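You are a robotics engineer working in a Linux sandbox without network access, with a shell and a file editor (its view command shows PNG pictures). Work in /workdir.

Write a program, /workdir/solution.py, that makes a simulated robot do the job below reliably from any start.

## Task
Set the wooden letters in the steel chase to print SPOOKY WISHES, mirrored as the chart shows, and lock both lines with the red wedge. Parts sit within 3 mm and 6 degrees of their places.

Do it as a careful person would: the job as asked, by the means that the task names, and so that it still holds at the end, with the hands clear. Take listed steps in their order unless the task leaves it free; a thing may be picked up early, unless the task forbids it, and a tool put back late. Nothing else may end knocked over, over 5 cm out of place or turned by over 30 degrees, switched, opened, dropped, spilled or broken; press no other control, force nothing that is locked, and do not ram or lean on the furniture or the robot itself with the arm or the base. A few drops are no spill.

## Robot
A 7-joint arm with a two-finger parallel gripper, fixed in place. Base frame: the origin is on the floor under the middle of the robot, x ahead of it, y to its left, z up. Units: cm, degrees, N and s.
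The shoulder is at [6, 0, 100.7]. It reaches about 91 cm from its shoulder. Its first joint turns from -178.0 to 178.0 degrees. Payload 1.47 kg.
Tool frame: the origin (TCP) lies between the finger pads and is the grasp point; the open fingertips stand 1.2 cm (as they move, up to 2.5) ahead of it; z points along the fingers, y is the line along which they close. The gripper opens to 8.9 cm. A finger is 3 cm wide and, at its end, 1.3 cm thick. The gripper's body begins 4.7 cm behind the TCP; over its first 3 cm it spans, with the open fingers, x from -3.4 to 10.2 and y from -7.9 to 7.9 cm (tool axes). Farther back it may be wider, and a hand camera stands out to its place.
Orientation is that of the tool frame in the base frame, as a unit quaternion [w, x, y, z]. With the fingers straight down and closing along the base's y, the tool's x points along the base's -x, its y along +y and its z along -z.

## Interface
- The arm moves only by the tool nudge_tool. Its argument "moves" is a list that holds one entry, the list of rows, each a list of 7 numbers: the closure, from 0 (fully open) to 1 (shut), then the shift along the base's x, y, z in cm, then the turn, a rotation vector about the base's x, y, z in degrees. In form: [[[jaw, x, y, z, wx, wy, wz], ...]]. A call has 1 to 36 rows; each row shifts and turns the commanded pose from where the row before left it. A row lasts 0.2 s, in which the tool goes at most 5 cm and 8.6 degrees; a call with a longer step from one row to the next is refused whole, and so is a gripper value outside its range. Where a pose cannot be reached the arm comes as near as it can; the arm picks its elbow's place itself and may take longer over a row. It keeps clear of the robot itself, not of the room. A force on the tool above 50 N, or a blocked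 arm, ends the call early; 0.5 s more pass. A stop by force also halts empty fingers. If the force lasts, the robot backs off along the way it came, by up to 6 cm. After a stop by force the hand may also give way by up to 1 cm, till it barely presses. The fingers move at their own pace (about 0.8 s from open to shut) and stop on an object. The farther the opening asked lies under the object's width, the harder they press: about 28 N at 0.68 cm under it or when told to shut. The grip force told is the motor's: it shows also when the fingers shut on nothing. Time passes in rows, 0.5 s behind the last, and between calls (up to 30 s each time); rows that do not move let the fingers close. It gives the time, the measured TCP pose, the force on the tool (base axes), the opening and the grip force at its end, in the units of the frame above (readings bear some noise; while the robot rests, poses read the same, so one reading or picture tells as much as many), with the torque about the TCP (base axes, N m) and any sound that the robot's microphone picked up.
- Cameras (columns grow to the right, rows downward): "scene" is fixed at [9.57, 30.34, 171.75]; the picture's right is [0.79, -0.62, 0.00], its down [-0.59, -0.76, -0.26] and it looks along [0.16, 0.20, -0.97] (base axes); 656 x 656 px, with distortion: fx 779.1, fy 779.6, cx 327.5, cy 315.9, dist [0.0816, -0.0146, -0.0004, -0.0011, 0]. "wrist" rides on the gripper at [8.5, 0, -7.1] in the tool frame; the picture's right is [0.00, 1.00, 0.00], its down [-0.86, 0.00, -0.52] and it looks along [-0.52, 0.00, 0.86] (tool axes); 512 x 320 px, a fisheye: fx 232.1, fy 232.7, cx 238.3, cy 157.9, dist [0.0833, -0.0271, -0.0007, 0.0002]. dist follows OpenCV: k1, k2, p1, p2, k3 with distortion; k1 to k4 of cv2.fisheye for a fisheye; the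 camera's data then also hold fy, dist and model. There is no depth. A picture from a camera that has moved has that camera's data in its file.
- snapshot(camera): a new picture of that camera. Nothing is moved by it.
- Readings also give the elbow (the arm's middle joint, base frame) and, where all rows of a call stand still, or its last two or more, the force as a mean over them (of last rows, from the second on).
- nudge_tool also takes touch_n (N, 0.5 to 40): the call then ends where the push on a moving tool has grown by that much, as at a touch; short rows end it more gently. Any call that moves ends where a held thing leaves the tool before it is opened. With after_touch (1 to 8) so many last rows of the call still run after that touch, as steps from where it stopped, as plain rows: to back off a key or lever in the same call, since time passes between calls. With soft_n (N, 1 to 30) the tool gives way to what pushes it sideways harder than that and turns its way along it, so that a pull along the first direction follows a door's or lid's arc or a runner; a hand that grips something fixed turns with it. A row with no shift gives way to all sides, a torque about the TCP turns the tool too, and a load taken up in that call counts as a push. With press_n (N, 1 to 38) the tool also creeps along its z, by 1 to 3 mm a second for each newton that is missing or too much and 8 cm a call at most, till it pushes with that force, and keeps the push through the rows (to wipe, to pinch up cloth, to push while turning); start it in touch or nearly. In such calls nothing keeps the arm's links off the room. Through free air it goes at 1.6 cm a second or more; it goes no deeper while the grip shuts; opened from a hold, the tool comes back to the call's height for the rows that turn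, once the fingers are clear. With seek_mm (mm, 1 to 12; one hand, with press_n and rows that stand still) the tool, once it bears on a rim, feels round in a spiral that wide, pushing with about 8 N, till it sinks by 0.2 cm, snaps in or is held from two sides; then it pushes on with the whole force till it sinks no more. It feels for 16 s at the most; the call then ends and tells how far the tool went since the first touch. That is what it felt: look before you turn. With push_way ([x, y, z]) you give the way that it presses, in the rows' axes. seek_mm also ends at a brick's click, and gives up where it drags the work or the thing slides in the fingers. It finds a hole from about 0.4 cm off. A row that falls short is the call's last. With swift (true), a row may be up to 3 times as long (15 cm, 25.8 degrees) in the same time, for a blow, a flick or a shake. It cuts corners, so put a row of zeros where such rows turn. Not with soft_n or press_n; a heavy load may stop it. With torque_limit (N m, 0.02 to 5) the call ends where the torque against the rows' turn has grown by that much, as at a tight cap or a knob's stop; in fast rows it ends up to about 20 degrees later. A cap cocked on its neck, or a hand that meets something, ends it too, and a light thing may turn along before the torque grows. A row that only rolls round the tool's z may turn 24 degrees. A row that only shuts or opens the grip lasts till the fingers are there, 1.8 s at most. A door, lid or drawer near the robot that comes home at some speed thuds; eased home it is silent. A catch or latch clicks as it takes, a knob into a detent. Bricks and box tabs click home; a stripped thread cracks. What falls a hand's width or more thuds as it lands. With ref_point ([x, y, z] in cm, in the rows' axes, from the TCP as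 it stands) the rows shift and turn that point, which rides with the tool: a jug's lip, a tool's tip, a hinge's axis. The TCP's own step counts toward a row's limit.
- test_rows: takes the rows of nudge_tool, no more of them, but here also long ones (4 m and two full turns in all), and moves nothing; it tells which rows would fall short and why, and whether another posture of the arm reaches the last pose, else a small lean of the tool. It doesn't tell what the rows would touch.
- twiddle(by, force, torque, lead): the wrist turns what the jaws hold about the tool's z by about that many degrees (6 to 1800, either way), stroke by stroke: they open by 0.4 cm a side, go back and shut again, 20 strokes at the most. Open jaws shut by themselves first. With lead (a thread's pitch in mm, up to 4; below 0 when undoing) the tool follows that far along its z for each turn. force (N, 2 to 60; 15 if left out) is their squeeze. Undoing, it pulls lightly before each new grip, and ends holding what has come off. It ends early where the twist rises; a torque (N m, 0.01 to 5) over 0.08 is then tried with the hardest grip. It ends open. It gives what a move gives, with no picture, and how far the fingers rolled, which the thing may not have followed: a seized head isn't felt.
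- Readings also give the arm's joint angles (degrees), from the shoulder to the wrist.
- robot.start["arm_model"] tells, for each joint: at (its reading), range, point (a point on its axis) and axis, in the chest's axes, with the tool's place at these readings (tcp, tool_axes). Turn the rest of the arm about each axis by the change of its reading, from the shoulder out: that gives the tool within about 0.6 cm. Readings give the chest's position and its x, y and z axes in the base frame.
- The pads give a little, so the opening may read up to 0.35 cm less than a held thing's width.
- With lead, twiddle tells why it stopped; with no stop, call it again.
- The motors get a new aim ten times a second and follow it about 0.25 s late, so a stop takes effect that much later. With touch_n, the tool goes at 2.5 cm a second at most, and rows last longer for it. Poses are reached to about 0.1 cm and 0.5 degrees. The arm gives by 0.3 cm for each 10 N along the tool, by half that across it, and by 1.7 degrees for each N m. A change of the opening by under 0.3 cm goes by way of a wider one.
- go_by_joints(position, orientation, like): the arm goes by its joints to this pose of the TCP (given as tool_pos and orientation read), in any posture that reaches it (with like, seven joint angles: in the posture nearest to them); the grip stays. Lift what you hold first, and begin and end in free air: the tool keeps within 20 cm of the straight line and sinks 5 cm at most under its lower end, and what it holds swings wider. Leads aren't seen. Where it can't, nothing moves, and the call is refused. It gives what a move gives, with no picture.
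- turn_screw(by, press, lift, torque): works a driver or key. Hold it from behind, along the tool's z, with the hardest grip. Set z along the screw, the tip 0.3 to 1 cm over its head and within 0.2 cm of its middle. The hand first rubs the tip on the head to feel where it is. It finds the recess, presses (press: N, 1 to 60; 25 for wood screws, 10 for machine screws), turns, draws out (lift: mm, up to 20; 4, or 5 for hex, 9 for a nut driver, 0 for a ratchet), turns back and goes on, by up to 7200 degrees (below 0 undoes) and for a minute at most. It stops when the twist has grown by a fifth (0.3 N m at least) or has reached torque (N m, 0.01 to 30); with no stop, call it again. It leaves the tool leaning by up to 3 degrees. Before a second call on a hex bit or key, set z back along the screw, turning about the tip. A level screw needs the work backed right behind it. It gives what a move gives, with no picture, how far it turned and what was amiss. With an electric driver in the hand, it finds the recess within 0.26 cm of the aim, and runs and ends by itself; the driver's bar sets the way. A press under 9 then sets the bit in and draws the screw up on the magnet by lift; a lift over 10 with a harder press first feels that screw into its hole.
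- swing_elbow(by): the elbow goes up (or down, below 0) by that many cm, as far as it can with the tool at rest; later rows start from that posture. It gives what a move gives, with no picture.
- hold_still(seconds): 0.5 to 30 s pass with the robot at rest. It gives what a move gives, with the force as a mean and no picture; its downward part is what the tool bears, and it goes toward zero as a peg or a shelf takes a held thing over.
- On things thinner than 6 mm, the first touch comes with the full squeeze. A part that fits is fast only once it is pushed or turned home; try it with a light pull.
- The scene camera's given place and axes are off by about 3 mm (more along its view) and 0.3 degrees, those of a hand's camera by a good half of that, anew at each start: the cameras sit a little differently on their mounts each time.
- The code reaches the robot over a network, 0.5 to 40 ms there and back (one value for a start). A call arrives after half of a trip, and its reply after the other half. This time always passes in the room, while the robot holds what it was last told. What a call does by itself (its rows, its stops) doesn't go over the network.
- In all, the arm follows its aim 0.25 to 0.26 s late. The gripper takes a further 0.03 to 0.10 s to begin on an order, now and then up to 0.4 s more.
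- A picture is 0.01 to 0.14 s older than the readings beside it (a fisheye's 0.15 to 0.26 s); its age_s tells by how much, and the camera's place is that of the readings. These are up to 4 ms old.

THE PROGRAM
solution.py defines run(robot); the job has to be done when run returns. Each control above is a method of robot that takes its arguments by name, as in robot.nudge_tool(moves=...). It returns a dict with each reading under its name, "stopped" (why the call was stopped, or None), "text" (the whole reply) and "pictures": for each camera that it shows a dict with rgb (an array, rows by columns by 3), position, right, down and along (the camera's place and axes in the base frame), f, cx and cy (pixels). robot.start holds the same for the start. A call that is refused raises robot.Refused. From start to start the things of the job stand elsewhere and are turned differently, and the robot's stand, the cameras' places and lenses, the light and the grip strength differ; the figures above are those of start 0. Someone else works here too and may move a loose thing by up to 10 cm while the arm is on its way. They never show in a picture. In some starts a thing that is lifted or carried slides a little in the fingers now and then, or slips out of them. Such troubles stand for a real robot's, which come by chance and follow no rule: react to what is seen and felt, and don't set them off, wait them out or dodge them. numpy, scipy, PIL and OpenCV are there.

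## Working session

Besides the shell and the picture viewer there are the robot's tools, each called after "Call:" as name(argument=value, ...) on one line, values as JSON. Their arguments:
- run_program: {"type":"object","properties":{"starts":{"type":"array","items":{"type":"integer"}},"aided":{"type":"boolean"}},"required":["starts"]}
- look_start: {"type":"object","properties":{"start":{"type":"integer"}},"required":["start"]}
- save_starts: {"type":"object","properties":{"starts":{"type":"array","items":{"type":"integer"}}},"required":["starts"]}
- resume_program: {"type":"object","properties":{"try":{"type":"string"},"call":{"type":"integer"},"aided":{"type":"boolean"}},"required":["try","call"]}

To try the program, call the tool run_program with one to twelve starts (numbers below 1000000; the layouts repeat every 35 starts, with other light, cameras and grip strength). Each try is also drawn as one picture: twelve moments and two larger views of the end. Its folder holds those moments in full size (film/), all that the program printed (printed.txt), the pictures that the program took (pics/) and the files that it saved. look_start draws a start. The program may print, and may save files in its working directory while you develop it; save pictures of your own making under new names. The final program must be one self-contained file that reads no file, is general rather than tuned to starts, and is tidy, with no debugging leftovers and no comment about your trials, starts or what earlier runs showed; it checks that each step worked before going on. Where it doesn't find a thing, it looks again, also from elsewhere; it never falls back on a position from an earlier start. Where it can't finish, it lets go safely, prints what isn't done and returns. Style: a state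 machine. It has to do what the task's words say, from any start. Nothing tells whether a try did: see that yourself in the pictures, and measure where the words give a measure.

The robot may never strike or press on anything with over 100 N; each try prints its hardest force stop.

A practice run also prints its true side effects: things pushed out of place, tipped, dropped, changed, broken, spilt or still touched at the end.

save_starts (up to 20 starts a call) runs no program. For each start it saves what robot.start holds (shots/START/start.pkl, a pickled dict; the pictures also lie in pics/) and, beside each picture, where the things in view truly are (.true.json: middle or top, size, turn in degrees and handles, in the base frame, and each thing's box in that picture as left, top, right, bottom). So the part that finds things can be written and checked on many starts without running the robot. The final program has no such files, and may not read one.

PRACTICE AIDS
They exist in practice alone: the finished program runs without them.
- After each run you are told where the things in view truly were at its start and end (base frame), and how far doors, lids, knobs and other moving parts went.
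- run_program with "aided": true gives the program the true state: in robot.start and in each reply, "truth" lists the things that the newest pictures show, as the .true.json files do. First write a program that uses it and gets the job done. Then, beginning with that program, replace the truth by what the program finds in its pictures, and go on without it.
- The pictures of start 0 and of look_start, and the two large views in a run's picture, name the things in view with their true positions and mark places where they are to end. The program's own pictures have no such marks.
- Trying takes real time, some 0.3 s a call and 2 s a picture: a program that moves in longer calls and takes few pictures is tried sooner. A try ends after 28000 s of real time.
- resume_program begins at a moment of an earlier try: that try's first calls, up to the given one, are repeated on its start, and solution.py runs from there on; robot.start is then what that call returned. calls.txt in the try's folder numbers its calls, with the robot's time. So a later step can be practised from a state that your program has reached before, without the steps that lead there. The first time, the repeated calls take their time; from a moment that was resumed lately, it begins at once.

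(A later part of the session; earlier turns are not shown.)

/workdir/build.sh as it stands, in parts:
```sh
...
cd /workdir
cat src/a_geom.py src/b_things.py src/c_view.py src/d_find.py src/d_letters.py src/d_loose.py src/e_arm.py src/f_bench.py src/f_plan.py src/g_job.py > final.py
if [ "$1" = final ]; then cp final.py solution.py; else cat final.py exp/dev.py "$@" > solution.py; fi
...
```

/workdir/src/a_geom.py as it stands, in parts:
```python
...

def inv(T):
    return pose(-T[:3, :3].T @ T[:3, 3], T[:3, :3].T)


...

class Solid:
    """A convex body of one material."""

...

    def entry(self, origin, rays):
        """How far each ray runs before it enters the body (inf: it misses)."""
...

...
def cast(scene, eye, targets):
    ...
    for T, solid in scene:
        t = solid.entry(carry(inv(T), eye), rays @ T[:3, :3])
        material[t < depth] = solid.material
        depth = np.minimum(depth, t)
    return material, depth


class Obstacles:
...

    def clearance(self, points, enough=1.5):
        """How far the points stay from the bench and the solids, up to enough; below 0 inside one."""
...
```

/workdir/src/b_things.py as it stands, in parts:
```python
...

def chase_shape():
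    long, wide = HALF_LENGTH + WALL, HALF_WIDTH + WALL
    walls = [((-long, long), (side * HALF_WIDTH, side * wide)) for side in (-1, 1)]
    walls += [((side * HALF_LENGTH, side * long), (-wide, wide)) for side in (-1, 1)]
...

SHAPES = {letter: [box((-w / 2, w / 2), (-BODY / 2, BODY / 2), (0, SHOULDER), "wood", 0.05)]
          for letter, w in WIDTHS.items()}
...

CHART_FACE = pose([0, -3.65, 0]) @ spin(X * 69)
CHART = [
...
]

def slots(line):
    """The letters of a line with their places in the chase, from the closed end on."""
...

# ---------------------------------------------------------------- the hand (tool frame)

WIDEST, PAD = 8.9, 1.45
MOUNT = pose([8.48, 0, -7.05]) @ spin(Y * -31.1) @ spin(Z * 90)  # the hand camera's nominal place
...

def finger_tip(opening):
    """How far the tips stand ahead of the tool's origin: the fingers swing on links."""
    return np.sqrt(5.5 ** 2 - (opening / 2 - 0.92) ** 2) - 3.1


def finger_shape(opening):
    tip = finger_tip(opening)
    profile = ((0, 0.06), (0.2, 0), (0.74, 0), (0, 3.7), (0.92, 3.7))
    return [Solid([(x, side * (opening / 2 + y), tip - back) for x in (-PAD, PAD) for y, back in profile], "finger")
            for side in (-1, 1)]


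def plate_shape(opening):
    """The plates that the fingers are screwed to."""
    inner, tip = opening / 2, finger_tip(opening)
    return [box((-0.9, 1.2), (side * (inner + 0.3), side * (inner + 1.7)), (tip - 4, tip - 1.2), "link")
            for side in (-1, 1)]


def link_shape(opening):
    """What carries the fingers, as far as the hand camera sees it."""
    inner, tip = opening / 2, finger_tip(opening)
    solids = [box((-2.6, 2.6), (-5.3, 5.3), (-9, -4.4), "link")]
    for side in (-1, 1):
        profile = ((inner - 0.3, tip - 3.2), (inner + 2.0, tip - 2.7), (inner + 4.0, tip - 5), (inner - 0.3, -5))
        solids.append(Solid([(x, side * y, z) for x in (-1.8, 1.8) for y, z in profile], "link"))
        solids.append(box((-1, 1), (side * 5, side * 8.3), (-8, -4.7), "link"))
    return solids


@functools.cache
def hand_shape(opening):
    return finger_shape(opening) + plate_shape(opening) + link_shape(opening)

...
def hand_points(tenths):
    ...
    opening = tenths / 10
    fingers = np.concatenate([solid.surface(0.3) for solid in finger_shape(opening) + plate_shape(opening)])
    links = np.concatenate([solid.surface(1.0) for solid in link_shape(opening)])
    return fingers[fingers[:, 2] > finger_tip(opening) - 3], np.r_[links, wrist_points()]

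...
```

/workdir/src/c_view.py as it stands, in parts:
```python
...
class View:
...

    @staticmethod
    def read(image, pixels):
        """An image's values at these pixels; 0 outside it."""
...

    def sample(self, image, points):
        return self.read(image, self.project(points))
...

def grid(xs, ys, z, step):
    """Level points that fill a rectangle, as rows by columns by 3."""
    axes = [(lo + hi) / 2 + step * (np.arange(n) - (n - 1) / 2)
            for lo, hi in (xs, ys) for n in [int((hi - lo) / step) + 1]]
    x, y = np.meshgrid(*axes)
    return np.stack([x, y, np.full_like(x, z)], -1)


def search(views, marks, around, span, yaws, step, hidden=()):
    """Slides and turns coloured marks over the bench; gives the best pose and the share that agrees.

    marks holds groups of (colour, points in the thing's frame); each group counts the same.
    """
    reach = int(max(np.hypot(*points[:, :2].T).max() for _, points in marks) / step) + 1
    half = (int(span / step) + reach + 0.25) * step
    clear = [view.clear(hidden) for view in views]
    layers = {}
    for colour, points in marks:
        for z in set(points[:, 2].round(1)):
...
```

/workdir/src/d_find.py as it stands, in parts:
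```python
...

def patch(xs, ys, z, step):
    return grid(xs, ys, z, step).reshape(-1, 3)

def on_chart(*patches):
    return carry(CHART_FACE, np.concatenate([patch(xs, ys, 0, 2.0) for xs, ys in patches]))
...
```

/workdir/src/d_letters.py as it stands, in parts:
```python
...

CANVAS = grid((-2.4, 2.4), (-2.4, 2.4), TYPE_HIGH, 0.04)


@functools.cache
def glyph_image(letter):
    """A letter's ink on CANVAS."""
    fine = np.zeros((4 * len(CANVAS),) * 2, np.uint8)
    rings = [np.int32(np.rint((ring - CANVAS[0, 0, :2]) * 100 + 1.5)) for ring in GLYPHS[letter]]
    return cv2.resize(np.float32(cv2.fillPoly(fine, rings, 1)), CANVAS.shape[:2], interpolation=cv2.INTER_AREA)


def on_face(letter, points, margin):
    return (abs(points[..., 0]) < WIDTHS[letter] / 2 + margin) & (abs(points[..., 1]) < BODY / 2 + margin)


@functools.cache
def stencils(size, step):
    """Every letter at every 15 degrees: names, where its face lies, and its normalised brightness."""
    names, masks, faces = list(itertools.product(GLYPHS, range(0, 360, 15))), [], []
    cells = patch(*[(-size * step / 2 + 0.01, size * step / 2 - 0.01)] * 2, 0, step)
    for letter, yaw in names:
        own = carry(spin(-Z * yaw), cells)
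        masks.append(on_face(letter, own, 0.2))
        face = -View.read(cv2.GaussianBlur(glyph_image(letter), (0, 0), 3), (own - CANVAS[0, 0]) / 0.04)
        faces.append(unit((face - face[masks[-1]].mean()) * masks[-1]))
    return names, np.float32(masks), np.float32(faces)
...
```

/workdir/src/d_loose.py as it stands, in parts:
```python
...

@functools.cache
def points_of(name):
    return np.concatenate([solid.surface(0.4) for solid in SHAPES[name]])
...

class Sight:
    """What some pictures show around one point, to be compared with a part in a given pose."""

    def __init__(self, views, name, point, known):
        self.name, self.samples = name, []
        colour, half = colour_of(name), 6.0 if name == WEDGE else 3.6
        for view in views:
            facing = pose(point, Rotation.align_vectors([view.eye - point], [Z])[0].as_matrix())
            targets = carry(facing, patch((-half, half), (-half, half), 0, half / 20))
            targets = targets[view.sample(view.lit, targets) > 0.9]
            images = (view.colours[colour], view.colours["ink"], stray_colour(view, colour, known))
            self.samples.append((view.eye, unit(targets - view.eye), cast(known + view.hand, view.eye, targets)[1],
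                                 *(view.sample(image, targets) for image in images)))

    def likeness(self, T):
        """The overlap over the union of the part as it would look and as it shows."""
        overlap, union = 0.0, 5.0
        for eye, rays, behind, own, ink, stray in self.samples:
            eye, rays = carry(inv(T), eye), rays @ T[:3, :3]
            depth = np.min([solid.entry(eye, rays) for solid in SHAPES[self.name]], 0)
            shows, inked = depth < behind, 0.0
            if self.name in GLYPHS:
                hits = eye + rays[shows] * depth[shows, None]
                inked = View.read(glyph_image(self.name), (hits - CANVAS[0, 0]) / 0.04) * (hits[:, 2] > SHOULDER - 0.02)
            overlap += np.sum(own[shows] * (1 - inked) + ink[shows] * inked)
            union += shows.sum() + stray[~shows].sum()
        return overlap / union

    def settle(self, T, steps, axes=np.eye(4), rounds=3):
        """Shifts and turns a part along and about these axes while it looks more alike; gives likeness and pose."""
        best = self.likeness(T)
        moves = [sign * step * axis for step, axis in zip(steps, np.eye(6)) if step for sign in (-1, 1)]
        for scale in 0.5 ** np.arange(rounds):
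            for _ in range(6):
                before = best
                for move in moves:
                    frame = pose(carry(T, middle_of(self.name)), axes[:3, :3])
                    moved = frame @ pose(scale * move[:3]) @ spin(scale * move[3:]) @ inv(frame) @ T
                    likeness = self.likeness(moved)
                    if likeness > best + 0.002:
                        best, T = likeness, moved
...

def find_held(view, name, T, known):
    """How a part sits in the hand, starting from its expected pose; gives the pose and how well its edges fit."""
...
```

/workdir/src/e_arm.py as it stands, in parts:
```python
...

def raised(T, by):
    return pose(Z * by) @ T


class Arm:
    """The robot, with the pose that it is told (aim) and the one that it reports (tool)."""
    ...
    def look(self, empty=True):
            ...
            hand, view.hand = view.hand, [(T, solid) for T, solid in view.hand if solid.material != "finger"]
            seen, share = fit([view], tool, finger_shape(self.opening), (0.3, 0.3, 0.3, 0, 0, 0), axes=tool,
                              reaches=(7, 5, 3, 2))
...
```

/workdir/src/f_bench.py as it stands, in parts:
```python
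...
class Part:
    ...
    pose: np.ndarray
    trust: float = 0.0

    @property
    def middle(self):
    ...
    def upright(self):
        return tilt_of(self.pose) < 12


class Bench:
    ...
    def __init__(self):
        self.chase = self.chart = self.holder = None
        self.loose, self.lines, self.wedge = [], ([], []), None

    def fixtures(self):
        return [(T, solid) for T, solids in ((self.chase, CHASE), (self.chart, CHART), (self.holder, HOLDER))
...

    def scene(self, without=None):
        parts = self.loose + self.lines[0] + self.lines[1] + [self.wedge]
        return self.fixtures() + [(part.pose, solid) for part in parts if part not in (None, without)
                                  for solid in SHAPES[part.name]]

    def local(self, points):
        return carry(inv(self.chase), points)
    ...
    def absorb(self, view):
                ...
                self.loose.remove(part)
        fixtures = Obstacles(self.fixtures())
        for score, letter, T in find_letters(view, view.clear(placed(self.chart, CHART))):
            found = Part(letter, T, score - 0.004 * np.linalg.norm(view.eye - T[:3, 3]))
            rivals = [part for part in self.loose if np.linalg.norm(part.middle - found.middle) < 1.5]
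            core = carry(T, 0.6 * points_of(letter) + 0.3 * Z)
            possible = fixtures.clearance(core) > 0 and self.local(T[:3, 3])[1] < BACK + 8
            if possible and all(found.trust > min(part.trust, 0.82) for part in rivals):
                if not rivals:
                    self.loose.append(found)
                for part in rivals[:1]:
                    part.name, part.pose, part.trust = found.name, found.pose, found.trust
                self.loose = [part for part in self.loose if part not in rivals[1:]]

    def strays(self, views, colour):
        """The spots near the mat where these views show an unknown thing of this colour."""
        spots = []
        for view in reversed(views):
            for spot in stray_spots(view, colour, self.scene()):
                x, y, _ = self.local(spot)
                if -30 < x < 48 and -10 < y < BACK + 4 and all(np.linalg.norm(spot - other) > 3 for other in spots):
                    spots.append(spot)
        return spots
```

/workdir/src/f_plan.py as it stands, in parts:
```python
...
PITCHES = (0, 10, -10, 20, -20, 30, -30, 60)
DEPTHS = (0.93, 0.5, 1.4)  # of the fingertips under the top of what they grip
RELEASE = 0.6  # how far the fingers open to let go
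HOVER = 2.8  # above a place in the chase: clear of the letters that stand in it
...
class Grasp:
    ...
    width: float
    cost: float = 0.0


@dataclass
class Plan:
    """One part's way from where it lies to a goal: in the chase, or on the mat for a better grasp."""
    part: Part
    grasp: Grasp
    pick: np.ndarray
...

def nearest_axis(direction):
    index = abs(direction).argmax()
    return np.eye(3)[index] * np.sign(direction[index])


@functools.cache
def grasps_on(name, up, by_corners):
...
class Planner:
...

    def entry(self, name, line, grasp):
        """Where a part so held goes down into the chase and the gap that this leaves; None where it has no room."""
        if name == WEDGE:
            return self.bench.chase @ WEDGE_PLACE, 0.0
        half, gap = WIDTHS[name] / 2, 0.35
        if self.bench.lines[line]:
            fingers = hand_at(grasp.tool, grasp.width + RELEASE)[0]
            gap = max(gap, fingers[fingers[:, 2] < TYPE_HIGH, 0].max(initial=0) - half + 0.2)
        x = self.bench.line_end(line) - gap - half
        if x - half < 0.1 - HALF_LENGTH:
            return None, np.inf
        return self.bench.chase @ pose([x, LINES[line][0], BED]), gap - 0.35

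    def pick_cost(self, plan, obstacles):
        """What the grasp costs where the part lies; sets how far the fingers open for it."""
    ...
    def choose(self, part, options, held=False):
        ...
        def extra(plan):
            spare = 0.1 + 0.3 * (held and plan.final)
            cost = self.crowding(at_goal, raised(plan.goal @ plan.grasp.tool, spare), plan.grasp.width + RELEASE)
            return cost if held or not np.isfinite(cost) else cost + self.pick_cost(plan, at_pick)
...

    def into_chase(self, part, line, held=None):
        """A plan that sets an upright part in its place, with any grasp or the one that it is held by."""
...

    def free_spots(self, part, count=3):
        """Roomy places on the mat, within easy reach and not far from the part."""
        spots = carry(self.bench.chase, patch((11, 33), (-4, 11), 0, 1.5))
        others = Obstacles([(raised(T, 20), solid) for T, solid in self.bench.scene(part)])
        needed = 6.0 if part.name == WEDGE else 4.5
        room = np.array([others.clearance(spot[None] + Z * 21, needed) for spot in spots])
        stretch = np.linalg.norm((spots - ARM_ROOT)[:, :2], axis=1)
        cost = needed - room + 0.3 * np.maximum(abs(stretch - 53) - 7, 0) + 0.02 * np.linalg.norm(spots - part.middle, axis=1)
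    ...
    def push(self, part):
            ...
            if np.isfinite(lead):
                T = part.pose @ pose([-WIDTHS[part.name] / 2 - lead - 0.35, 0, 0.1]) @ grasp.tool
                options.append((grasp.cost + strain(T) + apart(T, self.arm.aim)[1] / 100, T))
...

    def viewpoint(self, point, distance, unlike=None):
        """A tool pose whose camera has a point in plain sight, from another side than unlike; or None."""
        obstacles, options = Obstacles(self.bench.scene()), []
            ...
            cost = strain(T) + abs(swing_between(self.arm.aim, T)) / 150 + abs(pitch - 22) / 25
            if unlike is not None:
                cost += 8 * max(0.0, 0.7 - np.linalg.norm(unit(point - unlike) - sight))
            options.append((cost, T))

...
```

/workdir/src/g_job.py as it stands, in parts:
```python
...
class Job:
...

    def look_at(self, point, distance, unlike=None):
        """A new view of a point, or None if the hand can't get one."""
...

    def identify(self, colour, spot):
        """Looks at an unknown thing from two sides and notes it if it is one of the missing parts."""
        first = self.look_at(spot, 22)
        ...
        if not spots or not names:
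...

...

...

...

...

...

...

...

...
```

View /workdir/m.png

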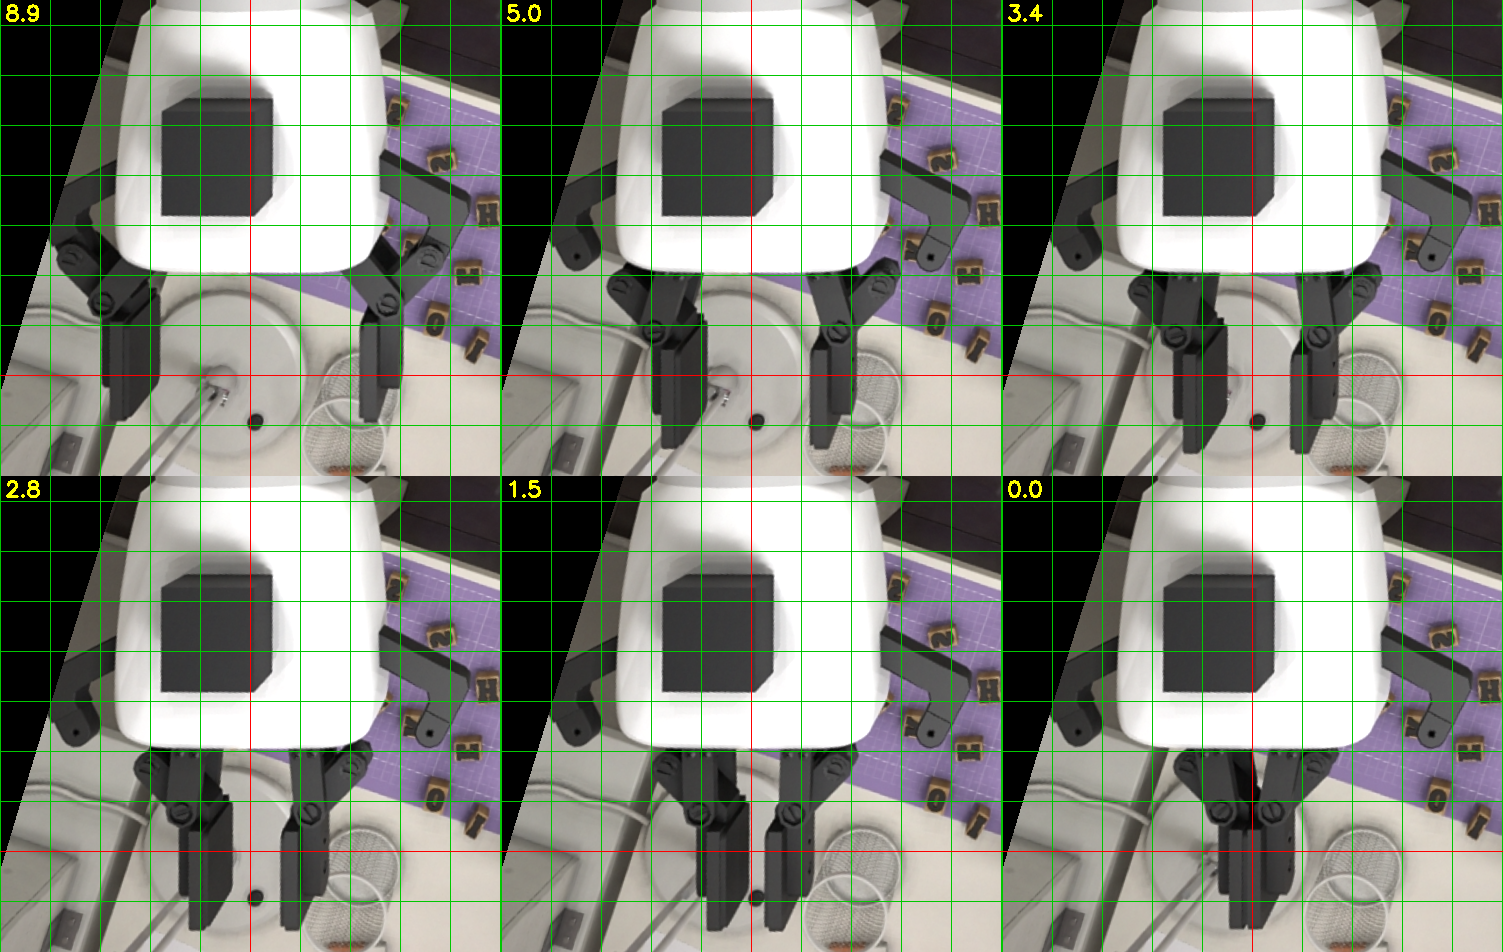

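```bash
cd /workdir && cp -r src src_015 && python - <<'E'
from ed import *
# ---- hand model
between('b_things.py','def slots(line):','# ---------------------------------------------------------------- the hand','')
between('b_things.py','WIDEST, PAD =','MOUNT =','WIDEST, PAD, FINGER = 8.9, 1.5, 1.3\n')
between('b_things.py','def finger_tip(opening):','@functools.cache\ndef hand_shape','''def finger_tip(opening):
    """How far the tips stand ahead of the tool's origin: the fingers swing on links."""
    return np.sqrt(5.5 ** 2 - (opening / 2 - 0.92) ** 2) - 3.05


def mirrored(half_width, profile, material):
    """A left and a right body with this profile in y and z."""
    return [Solid([(x, side * y, z) for x in (-half_width, half_width) for y, z in profile], material)
            for side in (-1, 1)]


def pad_shape(opening):
    """The fingers' pads as the hand camera sees them."""
    inner, tip = opening / 2, finger_tip(opening) - 0.05
    profile = ((0, 0.06), (0.2, 0), (0.74, 0), (0, 3.7), (0.92, 3.7))
    return mirrored(PAD - 0.05, [(inner + y, tip - back) for y, back in profile], "finger")


def plate_shape(opening):
    """The plates that the pads are screwed to."""
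    inner, tip = opening / 2, finger_tip(opening)
    return mirrored(1.15, list(itertools.product((inner + 0.3, inner + 1.6), (tip - 4, tip - 1.25))), "link")


def link_shape(opening):
    """What carries the fingers, as far as the hand camera sees it."""
    inner, tip = opening / 2, finger_tip(opening)
    moving = ((inner - 0.3, tip - 3.3), (inner + 2.0, tip - 3.3), (inner + 3.7, tip - 5.6), (inner - 0.3, -5))
    outer = ((5.2, -9.0), (8.4, -7.4), (8.4, -6.0), (7.6, -4.4), (6.5, -4.4))
    return [box((-2.6, 2.6), (-5.3, 5.3), (-9, -4.4), "link")] + mirrored(1.8, moving, "link") + mirrored(1.0, outer, "link")


''')
sub('b_things.py','return finger_shape(opening) + plate_shape','return pad_shape(opening) + plate_shape')
sub('b_things.py','''    fingers = np.concatenate([solid.surface(0.3) for solid in finger_shape(opening) + plate_shape(opening)])
    links = np.concatenate([solid.surface(1.0) for solid in link_shape(opening)])
    return fingers[fingers[:, 2] > finger_tip(opening) - 3], np.r_[links, wrist_points()]''','''    inner, tip = opening / 2, finger_tip(opening)
    bulk = mirrored(PAD, list(itertools.product((inner, inner + FINGER), (tip - 3.3, tip))), "finger")
    fingers = np.concatenate([solid.surface(0.3) for solid in bulk + plate_shape(opening)])
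    links = np.concatenate([solid.surface(1.0) for solid in link_shape(opening)])
    return fingers[fingers[:, 2] > tip - 3], np.r_[links, wrist_points()]''')
sub('e_arm.py','finger_shape(self.opening)','pad_shape(self.opening)')
between('d_loose.py','def find_held(',None,'')
# ---- planner
sub('f_plan.py','RELEASE = 0.6','RELEASE = 0.4')
sub('f_plan.py','DEPTHS = (0.93, 0.5, 1.4)','DEPTHS = (0.95, 0.55, 1.4)')
sub('f_plan.py','''    cost: float = 0.0

''','''    cost: float = 0.0

    @property
    def crosswise(self):
        """Whether the fingers close across the letter, so that one stands between it and the letter before."""
        return abs(self.tool[0, 1]) > 0.7

''')
between('f_plan.py','    def entry(self','    def pick_cost','''    def entry(self, name, line, grasp):
        """Where a part so held goes down into the chase, how far the fingers jut out before it, and the room left."""
        if name == WEDGE:
            return self.bench.chase @ WEDGE_PLACE, 0.0, np.inf
        half, end, jut = WIDTHS[name] / 2, self.bench.line_end(line), 0.0
        if self.bench.lines[line]:
            fingers = hand_at(grasp.tool, grasp.width)[0]
            jut = fingers[fingers[:, 2] < TYPE_HIGH, 0].max(initial=half) - half
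        room = end - jut - 2 * half + HALF_LENGTH
        return self.bench.chase @ pose([end - jut - min(0.35, room / 2) - half, LINES[line][0], BED]), jut, room

''')
sub('f_plan.py','''            spare = 0.1 + 0.3 * (held and plan.final)
            cost = self.crowding(at_goal, raised(plan.goal @ plan.grasp.tool, spare), plan.grasp.width + RELEASE)''',
'''            opening = plan.grasp.width + RELEASE * (not (plan.final and plan.grasp.crosswise))
            cost = self.crowding(at_goal, raised(plan.goal @ plan.grasp.tool, 0.1), opening)''')
between('f_plan.py','    def into_chase(self','    def free_spots','''    def into_chase(self, part, line, choosy):
        """A plan that sets an upright part in its place; if choosy, only with a firm grasp and room to spare."""
        options = []
        for grasp in grasps_of(part) if part.upright else []:
            for turn in (0, 180) if part.name in EITHER_WAY else (0,):
                turned = Grasp(spin(Z * turn) @ grasp.tool, grasp.width, grasp.cost)
                goal, jut, room = self.entry(part.name, line, turned)
                delicate = room < 0.8 or grasp.crosswise and grasp.cost > 0.9
                if room > 0.2 and not (choosy and delicate):
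                    cost = min(4 * jut, 1.5) + 0.5 * grasp.crosswise + 2 * delicate
                    options.append((cost, Plan(part, turned, part.pose @ grasp.tool, goal, line, True)))
        return self.choose(part, options)

''')
sub('f_plan.py','lead - 0.35, 0, 0.1]','lead - 0.4, 0, 0.1]')
sub('f_bench.py','''    trust: float = 0.0
''','''    trust: float = 0.0
    handled: bool = False
''')
# ---- job
sub('g_job.py','''        return (wanted and self.planner.into_chase(part, line)
                or tilt_of(part.pose) > 45 and self.planner.onto_mat(part, line, righting=True)
                or self.planner.onto_mat(part, line) or self.planner.onto_mat(part, line, by_corners=True))''',
'''        return (wanted and self.planner.into_chase(part, line, choosy=not part.handled)
                or tilt_of(part.pose) > 45 and self.planner.onto_mat(part, line, righting=True)
                or self.planner.onto_mat(part, line) or self.planner.onto_mat(part, line, by_corners=True))''')
sub('g_job.py','''            if score > 0.72:
                part.name, part.pose = name, T
            return score > 0.72''','''            legible = score > (0.74 if name == part.name else 0.82)
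            if legible:
                part.name, part.pose = name, T
            return legible''')
between('g_job.py','    def bring(self):','    # ------------------------------------------------------------ setting it','''    def bring(self):
        self.travel(raised(self.plan.goal @ self.plan.grasp.tool, HOVER))
        self.assert_held()
        return self.insert if self.plan.final else self.set_down

    def put_aside(self):
        """Takes a part that doesn't go in to the mat, for a new grasp."""
        plan = self.planner.onto_mat(self.plan.part, self.plan.line, held=self.plan.grasp)
        if plan is None:
            raise Trouble(f"no place was found to put {self.plan.part.name} down")
        self.plan = plan
        return self.bring

''')
sub('g_job.py','''    def identify(self''','''    def assert_held(self):
        if not self.still_holds():
            raise Trouble(f"{self.plan.part.name} has left the fingers")

    def identify(self''')
between('g_job.py','    def refit_chase(self','    def set_down(self):','''    def refit_chase(self, view):
        """Moves the chase, with what is set in it, to where this view shows it."""
        bench = self.bench
        T, share = fit([view], bench.chase, CHASE, (0.25, 0.25, 0, 0, 0, 0.3),
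                       [item for item in bench.scene() if item[1] not in CHASE])
        if share > 0.4:
            for part in bench.set_parts():
                part.pose = T @ inv(bench.chase) @ part.pose
            bench.chase = T

    def insert(self):
        """Aims anew at the part's place and lowers it into the chase by feel."""
        plan, part, arm = self.plan, self.plan.part, self.arm
        view = arm.look(empty=False)
        part.pose = view.tool @ inv(plan.grasp.tool)
        self.refit_chase(view)
        plan.goal = self.planner.entry(part.name, plan.line, plan.grasp)[0]
        seat = plan.goal @ plan.grasp.tool
        arm.move(raised(seat, HOVER), step=0.6, rest=0)
        short = arm.feel(raised(seat, 0.1), 3)
        if 0.55 < short < RIM and part.name != WEDGE:
            arm.seek()
            short = arm.tool[2, 3] - seat[2, 3] - 0.1
        elif short < 0.8 and part.name == WEDGE:
            short = arm.feel(raised(arm.aim, seat[2, 3] - arm.aim[2, 3] - 0.9), 20, 0.1) - 0.7
        self.assert_held()
        if short < 0.55:
            return self.release if part.name == WEDGE else self.slide
        arm.move(raised(arm.aim, seat[2, 3] + HOVER - arm.aim[2, 3]), step=0.6)
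        self.tries += 1
        return self.insert if self.tries < 2 else self.put_aside

    def slide(self):
        """Slides a letter up to the one before it; with a finger between the two, away from it."""
        plan, arm, bench = self.plan, self.arm, self.bench
        front = bench.local((arm.tool @ inv(plan.grasp.tool))[:3, 3])[0] + WIDTHS[plan.part.name] / 2
        way = bench.line_end(plan.line) + bench.slack(plan.line) - front + 0.5
        if plan.grasp.crosswise and bench.lines[plan.line]:
            way = -0.4
        arm.feel(pose(bench.chase[:3, 0] * way) @ arm.aim, 4, 0.12)
        return self.release

''')
sub('g_job.py','part.trust = 0.0','part.trust, part.handled = 0.0, True')
sub('g_job.py','self.refit_chase(view, placed(part.pose, SHAPES[part.name]))','self.refit_chase(view)',2)
sub('g_job.py','self.refit_chase(view, placed(bench.wedge.pose, SHAPES[WEDGE]))','self.refit_chase(view)')
sub('g_job.py','''            self.tries += 1
            return self.align''','''            self.tries += 1
            return self.bring if self.tries < 2 else self.put_aside''')
sub('f_bench.py','''    def scene(self, without=None):
        parts = self.loose + self.lines[0] + self.lines[1] + [self.wedge]
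        return self.fixtures() + [(part.pose, solid) for part in parts if part not in (None, without)
                                  for solid in SHAPES[part.name]]''','''    def set_parts(self):
        return self.lines[0] + self.lines[1] + [self.wedge] * (self.wedge is not None)

    def scene(self, without=None):
        return self.fixtures() + [(part.pose, solid) for part in self.loose + self.set_parts() if part is not without
                                  for solid in SHAPES[part.name]]''')
sub('/workdir/t3.py','plan=P.into_chase(part,line)','plan=P.into_chase(part,line,not part.handled)')
sub('/workdir/t3.py','else: part.pose=plan.goal','else: part.pose=plan.goal; part.handled=True')
sub('/workdir/t3.py','part.pose=b.chase@slots(line)[len(b.lines[line])][1];','part.pose=b.chase@pose([b.line_end(line)-WIDTHS[name]/2,LINES[line][0],BED]);')
sub('/workdir/t3.py',"'%s%s%s%d h%.0f%s'%(name[0],'' if plan.final else '>mat','x' if abs(g[1,1])<.7 else '|',round(pit),hh,","'%s%s%s%d%s%s'%(name[0],'' if plan.final else '>mat','x' if abs(g[1,1])<.7 else '|',round(pit),' h%.0f'%hh if hh>6 or hh<0 else '',")
E
(python t3.py 1 3 4 5 15 19 > a.txt 2>&1 & python t3.py 20 22 25 26 29 32 > b.txt 2>&1; wait); cat a.txt b.txt | cut -c1-330
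```

```text
1 S|10, P|0, O|0, O|0, K|0, Y|10, W|0, I|0, S|30, H|0, E|0, S|10 i3, w|0 8
3 S|0, P|0, O|0 i4, O|0, K|0, Y|-10, W|0, I|0, S|0, H|20, E|0, S|30, w|10 5
4 Sx0, P>matx30, P|0, O|10, O|10, K|10, Y|-20, W|0, I|0, S|0, H|0, E|0, S|0, wx10 9
5 S|-10 i3, P|-20, O|30, O|60, Kx0, Y>mat|0, Yx0, W|0, I|10, S|0, H|0, E|30, S|0, w|0 12
15 Sx10, Px0, Ox20, Ox0, Kx0, Y>mat|20, Yx0, W|0, I|0 i2, S|-10, H|-20 i2, E|0, S|10, w|0 16
19 Sx10 i1, P|0, O|0, O|10, K|-10 i2, Y|10 h8 i3, W|0, I|0, S|0, H|30, E|0, S|0 h8, w|10 6
20 S|0 i1, P|0, O|0 i3, O|0, Kx0, Y|-10, W|0, I|0 i2, S|0, H|0, E|0, S|0, w>mat|60 h6, w|-10 11
22 S|0, P|10, O|30, O|10, K|-20, Y>matx20, Y|20, W|0, I|0, S|0, H|0, Ex10, S|20, w|20 10
25 Sx0, P>matx30, Px10, Ox0 h8, O|10, K|0, Y|0 h8 i1, W|0, I|0, S|0 h8, Hx20, E|0, S|0, w|0 12
26 S|0, P|-10, O|0, O|0, K|0, Y|0, W|0, I|0 i1, S|10, H|0, E|0, S|10, w|0 5
29 S|0, P|0, O|0, O|20, K|0, Y|0 h12 i4, W|0, I|0, S|0, H|0, E|30 i2, S|0, w|0 8
32 S>mat|60, S|-10, P|10, O|0, O|10, K|0, Y|-10, W|0, Ix0 h8, S|0, H|0 h8, E|0, S|10 h12, w|0 18
```

```bash
cd /workdir && python - <<'E'
from ed import *
sub('a_geom.py','''    def entry(self, origin, rays):''','''    def material_at(self, points):
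        return self.material

    def entry(self, origin, rays):''')
sub('a_geom.py','''        t = solid.entry(carry(inv(T), eye), rays @ T[:3, :3])
        material[t < depth] = solid.material
        depth = np.minimum(depth, t)''','''        own_eye, own_rays = carry(inv(T), eye), rays @ T[:3, :3]
        t = solid.entry(own_eye, own_rays)
        first = t < depth
        material[first], depth[first] = solid.material_at(own_eye + own_rays[first] * t[first, None]), t[first]''')
# the glyph image moves next to the outlines
between('d_letters.py','CANVAS = grid','def on_face','')
between('c_view.py','def grid(xs','def search(','')
between('d_find.py','def patch(xs','def on_chart','')
sub('a_geom.py','''class Solid:''','''def grid(xs, ys, z, step):
    """Level points that fill a rectangle, as rows by columns by 3."""
    axes = [(lo + hi) / 2 + step * (np.arange(n) - (n - 1) / 2)
            for lo, hi in (xs, ys) for n in [int((hi - lo) / step) + 1]]
    x, y = np.meshgrid(*axes)
    return np.stack([x, y, np.full_like(x, z)], -1)


def patch(xs, ys, z, step):
    return grid(xs, ys, z, step).reshape(-1, 3)


def read(image, pixels):
    """An image's values at these pixels; 0 outside it."""
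    return ndimage.map_coordinates(image, [pixels[..., 1], pixels[..., 0]], output=np.float32, order=1)


class Solid:''')
between('c_view.py','    @staticmethod\n    def read(','    def sample(','')
import re,glob
for f in glob.glob('src/*.py'):
    s=open(f).read(); open(f,'w').write(re.sub(r'\b(View|view|self)\.read\(','read(',s))
sub('b_things.py','''

def chase_shape():''','''CANVAS = grid((-2.4, 2.4), (-2.4, 2.4), TYPE_HIGH, 0.04)


@functools.cache
def glyph_image(letter):
    """A letter's ink on CANVAS."""
    fine = np.zeros((4 * len(CANVAS),) * 2, np.uint8)
    rings = [np.int32(np.rint((ring - CANVAS[0, 0, :2]) * 100 + 1.5)) for ring in GLYPHS[letter]]
    return cv2.resize(np.float32(cv2.fillPoly(fine, rings, 1)), CANVAS.shape[:2], interpolation=cv2.INTER_AREA)


class Block(Solid):
    """A wooden block with its letter on top."""

    def __init__(self, letter):
        half = WIDTHS[letter] / 2
        super().__init__(box((-half, half), (-BODY / 2, BODY / 2), (0, SHOULDER), "wood", 0.05).corners, "wood")
        self.letter = letter

    def material_at(self, points):
        inked = read(glyph_image(self.letter), (points - CANVAS[0, 0]) / 0.04) > 0.5
        return np.where(inked & (points[:, 2] > SHOULDER - 0.02), "ink", "wood")


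def chase_shape():''')
between('b_things.py','SHAPES = {letter','CHASE = ','SHAPES = {WEDGE: wedge_shape(), **{letter: [Block(letter)] for letter in WIDTHS}}\n')
between('d_loose.py','class Sight:',None,'''class Sight:
    """What some pictures show round one point, to be compared with a part in a given pose."""

    def __init__(self, views, name, point, known, margin=1.0):
        self.name, self.point, self.samples = name, point, []
        self.size = np.linalg.norm(points_of(name) - middle_of(name), axis=1).max()
        colour, half = colour_of(name), self.size + margin
        for view in views:
            facing = pose(point, Rotation.align_vectors([view.eye - point], [Z])[0].as_matrix())
            targets = carry(facing, patch((-half, half), (-half, half), 0, half / 20))
            targets = targets[view.sample(view.lit, targets) > 0.9]
            material, behind = cast(known + view.hand, view.eye, targets)
            images = (view.colours[colour], view.colours["ink"] * (name != WEDGE), stray_colour(view, colour, known))
            own, ink, stray = (view.sample(image, targets) for image in images)
            explained = np.select([material == colour, material == "ink", material == "", np.isin(material, ON_CHART)],
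                                  [own, 1 - own, 1 - own - ink, 1], 1 - own)
            self.samples.append((view.eye, targets, behind, own - explained, ink - explained, stray))

    def centre(self):
        """The point where the things that nothing known accounts for line up in all the pictures."""
        points = np.concatenate([patch((-3, 3), (-3, 3), z, 0.4) for z in np.arange(0.6, 5, 0.4)])
        points += [*self.point[:2], BENCH_HEIGHT]
        support = -0.01 * points[:, 2]
        for eye, targets, _, own, ink, _ in self.samples:
            gain = np.maximum(own, ink)
            rays = (targets - eye)[gain > 0.2]
            off = (rays ** 2).sum(1) - (unit(points - eye) @ rays.T) ** 2
            support += np.log(1 + np.exp(-off / self.size ** 2 * 1.5) @ gain[gain > 0.2])
        return points[support.argmax()]

    def compare(self, T):
        """How much more of the pictures a part in this pose accounts for, and how much there is to account for."""
        gain, extent = 0.0, 5.0
        for eye, targets, behind, own, ink, stray in self.samples:
            material, depth = cast(placed(T, SHAPES[self.name]), eye, targets)
            shows = depth < behind
            gain += np.where(material == "ink", ink, own)[shows].sum()
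            extent += shows.sum() + stray[~shows].sum()
        return gain, extent

    def gain(self, T):
        return self.compare(T)[0]

    def likeness(self, T):
        return np.divide(*self.compare(T))

    def settle(self, T, steps, rounds):
        """Shifts and turns a part, by these steps and then finer ones, while it fits the pictures better."""
        best = self.gain(T)
        moves = [sign * step * axis for step, axis in zip(steps, np.eye(6)) if step for sign in (-1, 1)]
        for scale in 0.5 ** np.arange(rounds):
            for _ in range(6):
                before = best
                for move in moves:
                    frame = pose(carry(T, middle_of(self.name)))
                    moved = frame @ pose(scale * move[:3]) @ spin(scale * move[3:]) @ inv(frame) @ T
                    if (gain := self.gain(moved)) > best + 0.5:
                        best, T = gain, moved
                if best == before:
                    break
        return T


def laid_flat(name, T, obstacles):
    """The pose with the nearest face down, resting on whatever lies under the part."""
    up = T[:3, :3] @ nearest_axis(T[2, :3])
    turn = pose(rotation=Rotation.align_vectors([Z], [up])[0].as_matrix() @ T[:3, :3])
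    T = lying(name, turn, np.r_[carry(T, middle_of(name))[:2], BENCH_HEIGHT])
    core = carry(T, middle_of(name)) + (carry(T, points_of(name)) - carry(T, middle_of(name))) * [0.7, 0.7, 1]
    height = next(z for z in np.arange(0, 30, 0.05) if obstacles.clearance(core + Z * z) > -0.03)
    return pose(Z * height) @ T


def find_loose(views, name, spot, known):
    """How a part lies near this spot, flat on a face or leaning; gives likeness and pose."""
    middle = Sight(views, name, spot, known, margin=3).centre()
    sight, obstacles = Sight(views, name, middle, known, margin=1.5), Obstacles(known)
    ups = [up for up in itertools.product((-1, 0, 1), repeat=3) if 0 < np.abs(up).sum() < 3]
    poses = [level(middle, yaw) @ pose(rotation=Rotation.align_vectors([Z], [up])[0].as_matrix()) @ pose(-middle_of(name))
             for up in ups for yaw in range(0, 360, 20)]
    poses = [sight.settle(T, (0.5, 0.5, 0.5, 0, 0, 0), 1) for T in sorted(poses, key=sight.gain)[-24:]]
    leaning = [sight.settle(T, (0.3, 0.3, 0.3, 12, 12, 12), 3) for T in sorted(poses, key=sight.gain)[-6:]]
    flat = [sight.settle(laid_flat(name, T, obstacles), (0.3, 0.3, 0, 0, 0, 8), 3) for T in leaning]

    def merit(T):
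        """The gain, less for a part that floats or sinks into something."""
        return sight.gain(T) * (1 - 0.2 * max(0.0, abs(obstacles.clearance(carry(T, points_of(name)))) - 0.15))

    leaning, flat = max(leaning, key=merit), max(flat, key=merit)
    alone = Obstacles([(raised(T, 20), solid) for T, solid in known]).clearance(carry(raised(leaning, 20), points_of(name))) > 0.6
    if alone or merit(flat) > 0.93 * merit(leaning):
        T = fit(views, flat, SHAPES[name], (0.3, 0.3, 0, 0, 0, 4), known, name, reaches=(3, 2))[0]
    else:
        T = fit(views, leaning, SHAPES[name], (0.2, 0.2, 0.2, 5, 5, 5), known, name, reaches=(3, 2))[0]
    return sight.likeness(T), T
''')
sub('d_loose.py','''    alone = Obstacles([(raised(T, 20), solid) for T, solid in known]).clearance(carry(raised(leaning, 20), points_of(name))) > 0.6
''','''    alone = obstacles.distance(carry(leaning, points_of(name))) > 0.6
''')
between('a_geom.py','    def clearance(self','# ------XX' if False else None,'''    def distance(self, points, enough=1.5):
        """How far the points stay from the solids, up to enough; below 0 inside one."""
        near = ((self.low < points.max(0) + enough) & (self.high > points.min(0) - enough)).all(1)
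        gaps = [(points @ self.planes[k][:, :3].T + self.planes[k][:, 3]).max(1).min() for k in np.flatnonzero(near)]
        return min([enough, *gaps])

    def clearance(self, points, enough=1.5):
        """The same, with the bench as one more solid."""
        return min(self.distance(points, enough), points[:, 2].min() - BENCH_HEIGHT)


''')
sub('b_things.py','CHART_FACE = ','ON_CHART = ("card", "slate")\nCHART_FACE = ')
# helpers that several parts need go to the geometry
between('f_plan.py','def nearest_axis','@functools.cache\ndef grasps_on','')
between('e_arm.py','def raised(','class Arm:','')
sub('a_geom.py','def inv(T):','def raised(T, by):\n    return pose(Z * by) @ T\n\n\ndef inv(T):')
sub('a_geom.py','def grid(xs','''def nearest_axis(direction):
    index = abs(direction).argmax()
    return np.eye(3)[index] * np.sign(direction[index])


def grid(xs''')
sub('d_loose.py','return pose(Z * height) @ T','return raised(T, height)')
between('f_plan.py','        others = Obstacles([(raised','        stretch = ','''        others, needed = Obstacles(self.bench.scene(part)), 6.0 if part.name == WEDGE else 4.5
        room = np.array([others.distance(spot[None] + Z, needed) for spot in spots])
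''')
# ---- bench
sub('f_bench.py','''        self.loose, self.lines, self.wedge = [], ([], []), None
''','''        self.loose, self.lines, self.wedge = [], ([], []), None
        self.disturbed = False  # since something went wrong, a part may lie on another thing or lean on it
''')
sub('f_bench.py','''        return tilt_of(self.pose) < 12
''','''        return tilt_of(self.pose) < 5

    @property
    def on_mat(self):
        return self.upright and self.pose[2, 3] < BENCH_HEIGHT + 0.2
''')
between('f_bench.py','        fixtures = Obstacles(self.fixtures())','    def strays(','''        for score, letter, T in find_letters(view, view.clear(placed(self.chart, CHART))):
            found = Part(letter, T, score - 0.004 * np.linalg.norm(view.eye - T[:3, 3]))
            rivals = [part for part in self.loose if part.on_mat and np.linalg.norm(part.middle - found.middle) < 1.5]
            if self.disturbed:
                possible = Obstacles(self.scene(*rivals)).distance(carry(T, points_of(letter))) > 0.8
            else:
                possible = Obstacles(self.fixtures()).distance(carry(T, 0.6 * points_of(letter) + 0.3 * Z)) > 0
            better = all(found.trust > min(part.trust, 0.82) for part in rivals)
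            if possible and better and self.local(found.middle)[1] < BACK + 8:
                if not rivals:
                    self.loose.append(found)
                for part in rivals[:1]:
                    part.name, part.pose, part.trust = found.name, found.pose, found.trust
                self.loose = [part for part in self.loose if part not in rivals[1:]]

    def unset(self, part):
        """Forgets a part that is not in its place; what was set after it has to come out again."""
        if part is self.wedge:
            self.wedge = None
        for parts in self.lines:
            if part in parts:
                self.loose += parts[parts.index(part) + 1:]
                del parts[parts.index(part):]

''')
between('f_bench.py','    def scene(self','    def local(','''    def scene(self, *without):
        return self.fixtures() + [(part.pose, solid) for part in self.loose + self.set_parts() if part not in without
                                  for solid in SHAPES[part.name]]

''')
# ---- job
between('g_job.py','    def identify(self','    # ------------------------------------------------------------ finding things','''    def identify(self, colour, spot):
        """Looks at an unknown thing from several sides and notes it if it is one of the missing parts."""
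        views = []
        for _ in range(3):
            view = self.look_at(spot, 21, [view.eye for view in views])
            views += [view] if view else []
            spots = [other for other in self.bench.strays(views, colour) if np.linalg.norm(other - spot) < 4]
            names = {name for name in self.bench.missing() if colour_of(name) == colour}
            if not spots or not names:
                return
            spot = np.mean(spots, 0)
        likeness, T, name = max(((*find_loose(views, name, spot, self.bench.scene()), name) for name in names),
                                key=lambda result: result[0])
        part = Part(name, T)
        if likeness > 0.4 and (self.bench.disturbed or part.on_mat or name == WEDGE):
            self.bench.loose.append(part)

''')
sub('g_job.py','def look_at(self, point, distance, unlike=None):','def look_at(self, point, distance, unlike=()):')
sub('f_plan.py','''unlike=None):
        """A tool pose whose camera has a point in plain sight, from another side than unlike; or None."""''','''unlike=()):
        """A tool pose whose camera has a point in plain sight, from another side than the eyes in unlike; or None."""''')
sub('f_plan.py','''            if unlike is not None:
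                cost += 8 * max(0.0, 0.7 - np.linalg.norm(unit(point - unlike) - sight))
''','''            cost += sum(8 * max(0.0, 0.8 - np.linalg.norm(unit(point - eye) - sight)) for eye in unlike)
''')
E
sed -n '/    def release/,$p' src/g_job.py | head -5; python - <<'E'
import numpy as np
for pitch in (22,10,-5,35): print(pitch, np.degrees(np.arctan(.4))-pitch)
E
```

```text
    def release(self):
        plan, part = self.plan, self.plan.part
        shift = (self.arm.tool @ inv(plan.grasp.tool))[:3, 3] - plan.goal[:3, 3]
        along = self.bench.chase[:3, 0]
        part.pose = pose(along * (shift @ along) if plan.final else shift * [1, 1, 0]) @ plan.goal
22 -0.19859051364818825
10 11.801409486351812
-5 26.80140948635181
35 -13.198590513648188
```

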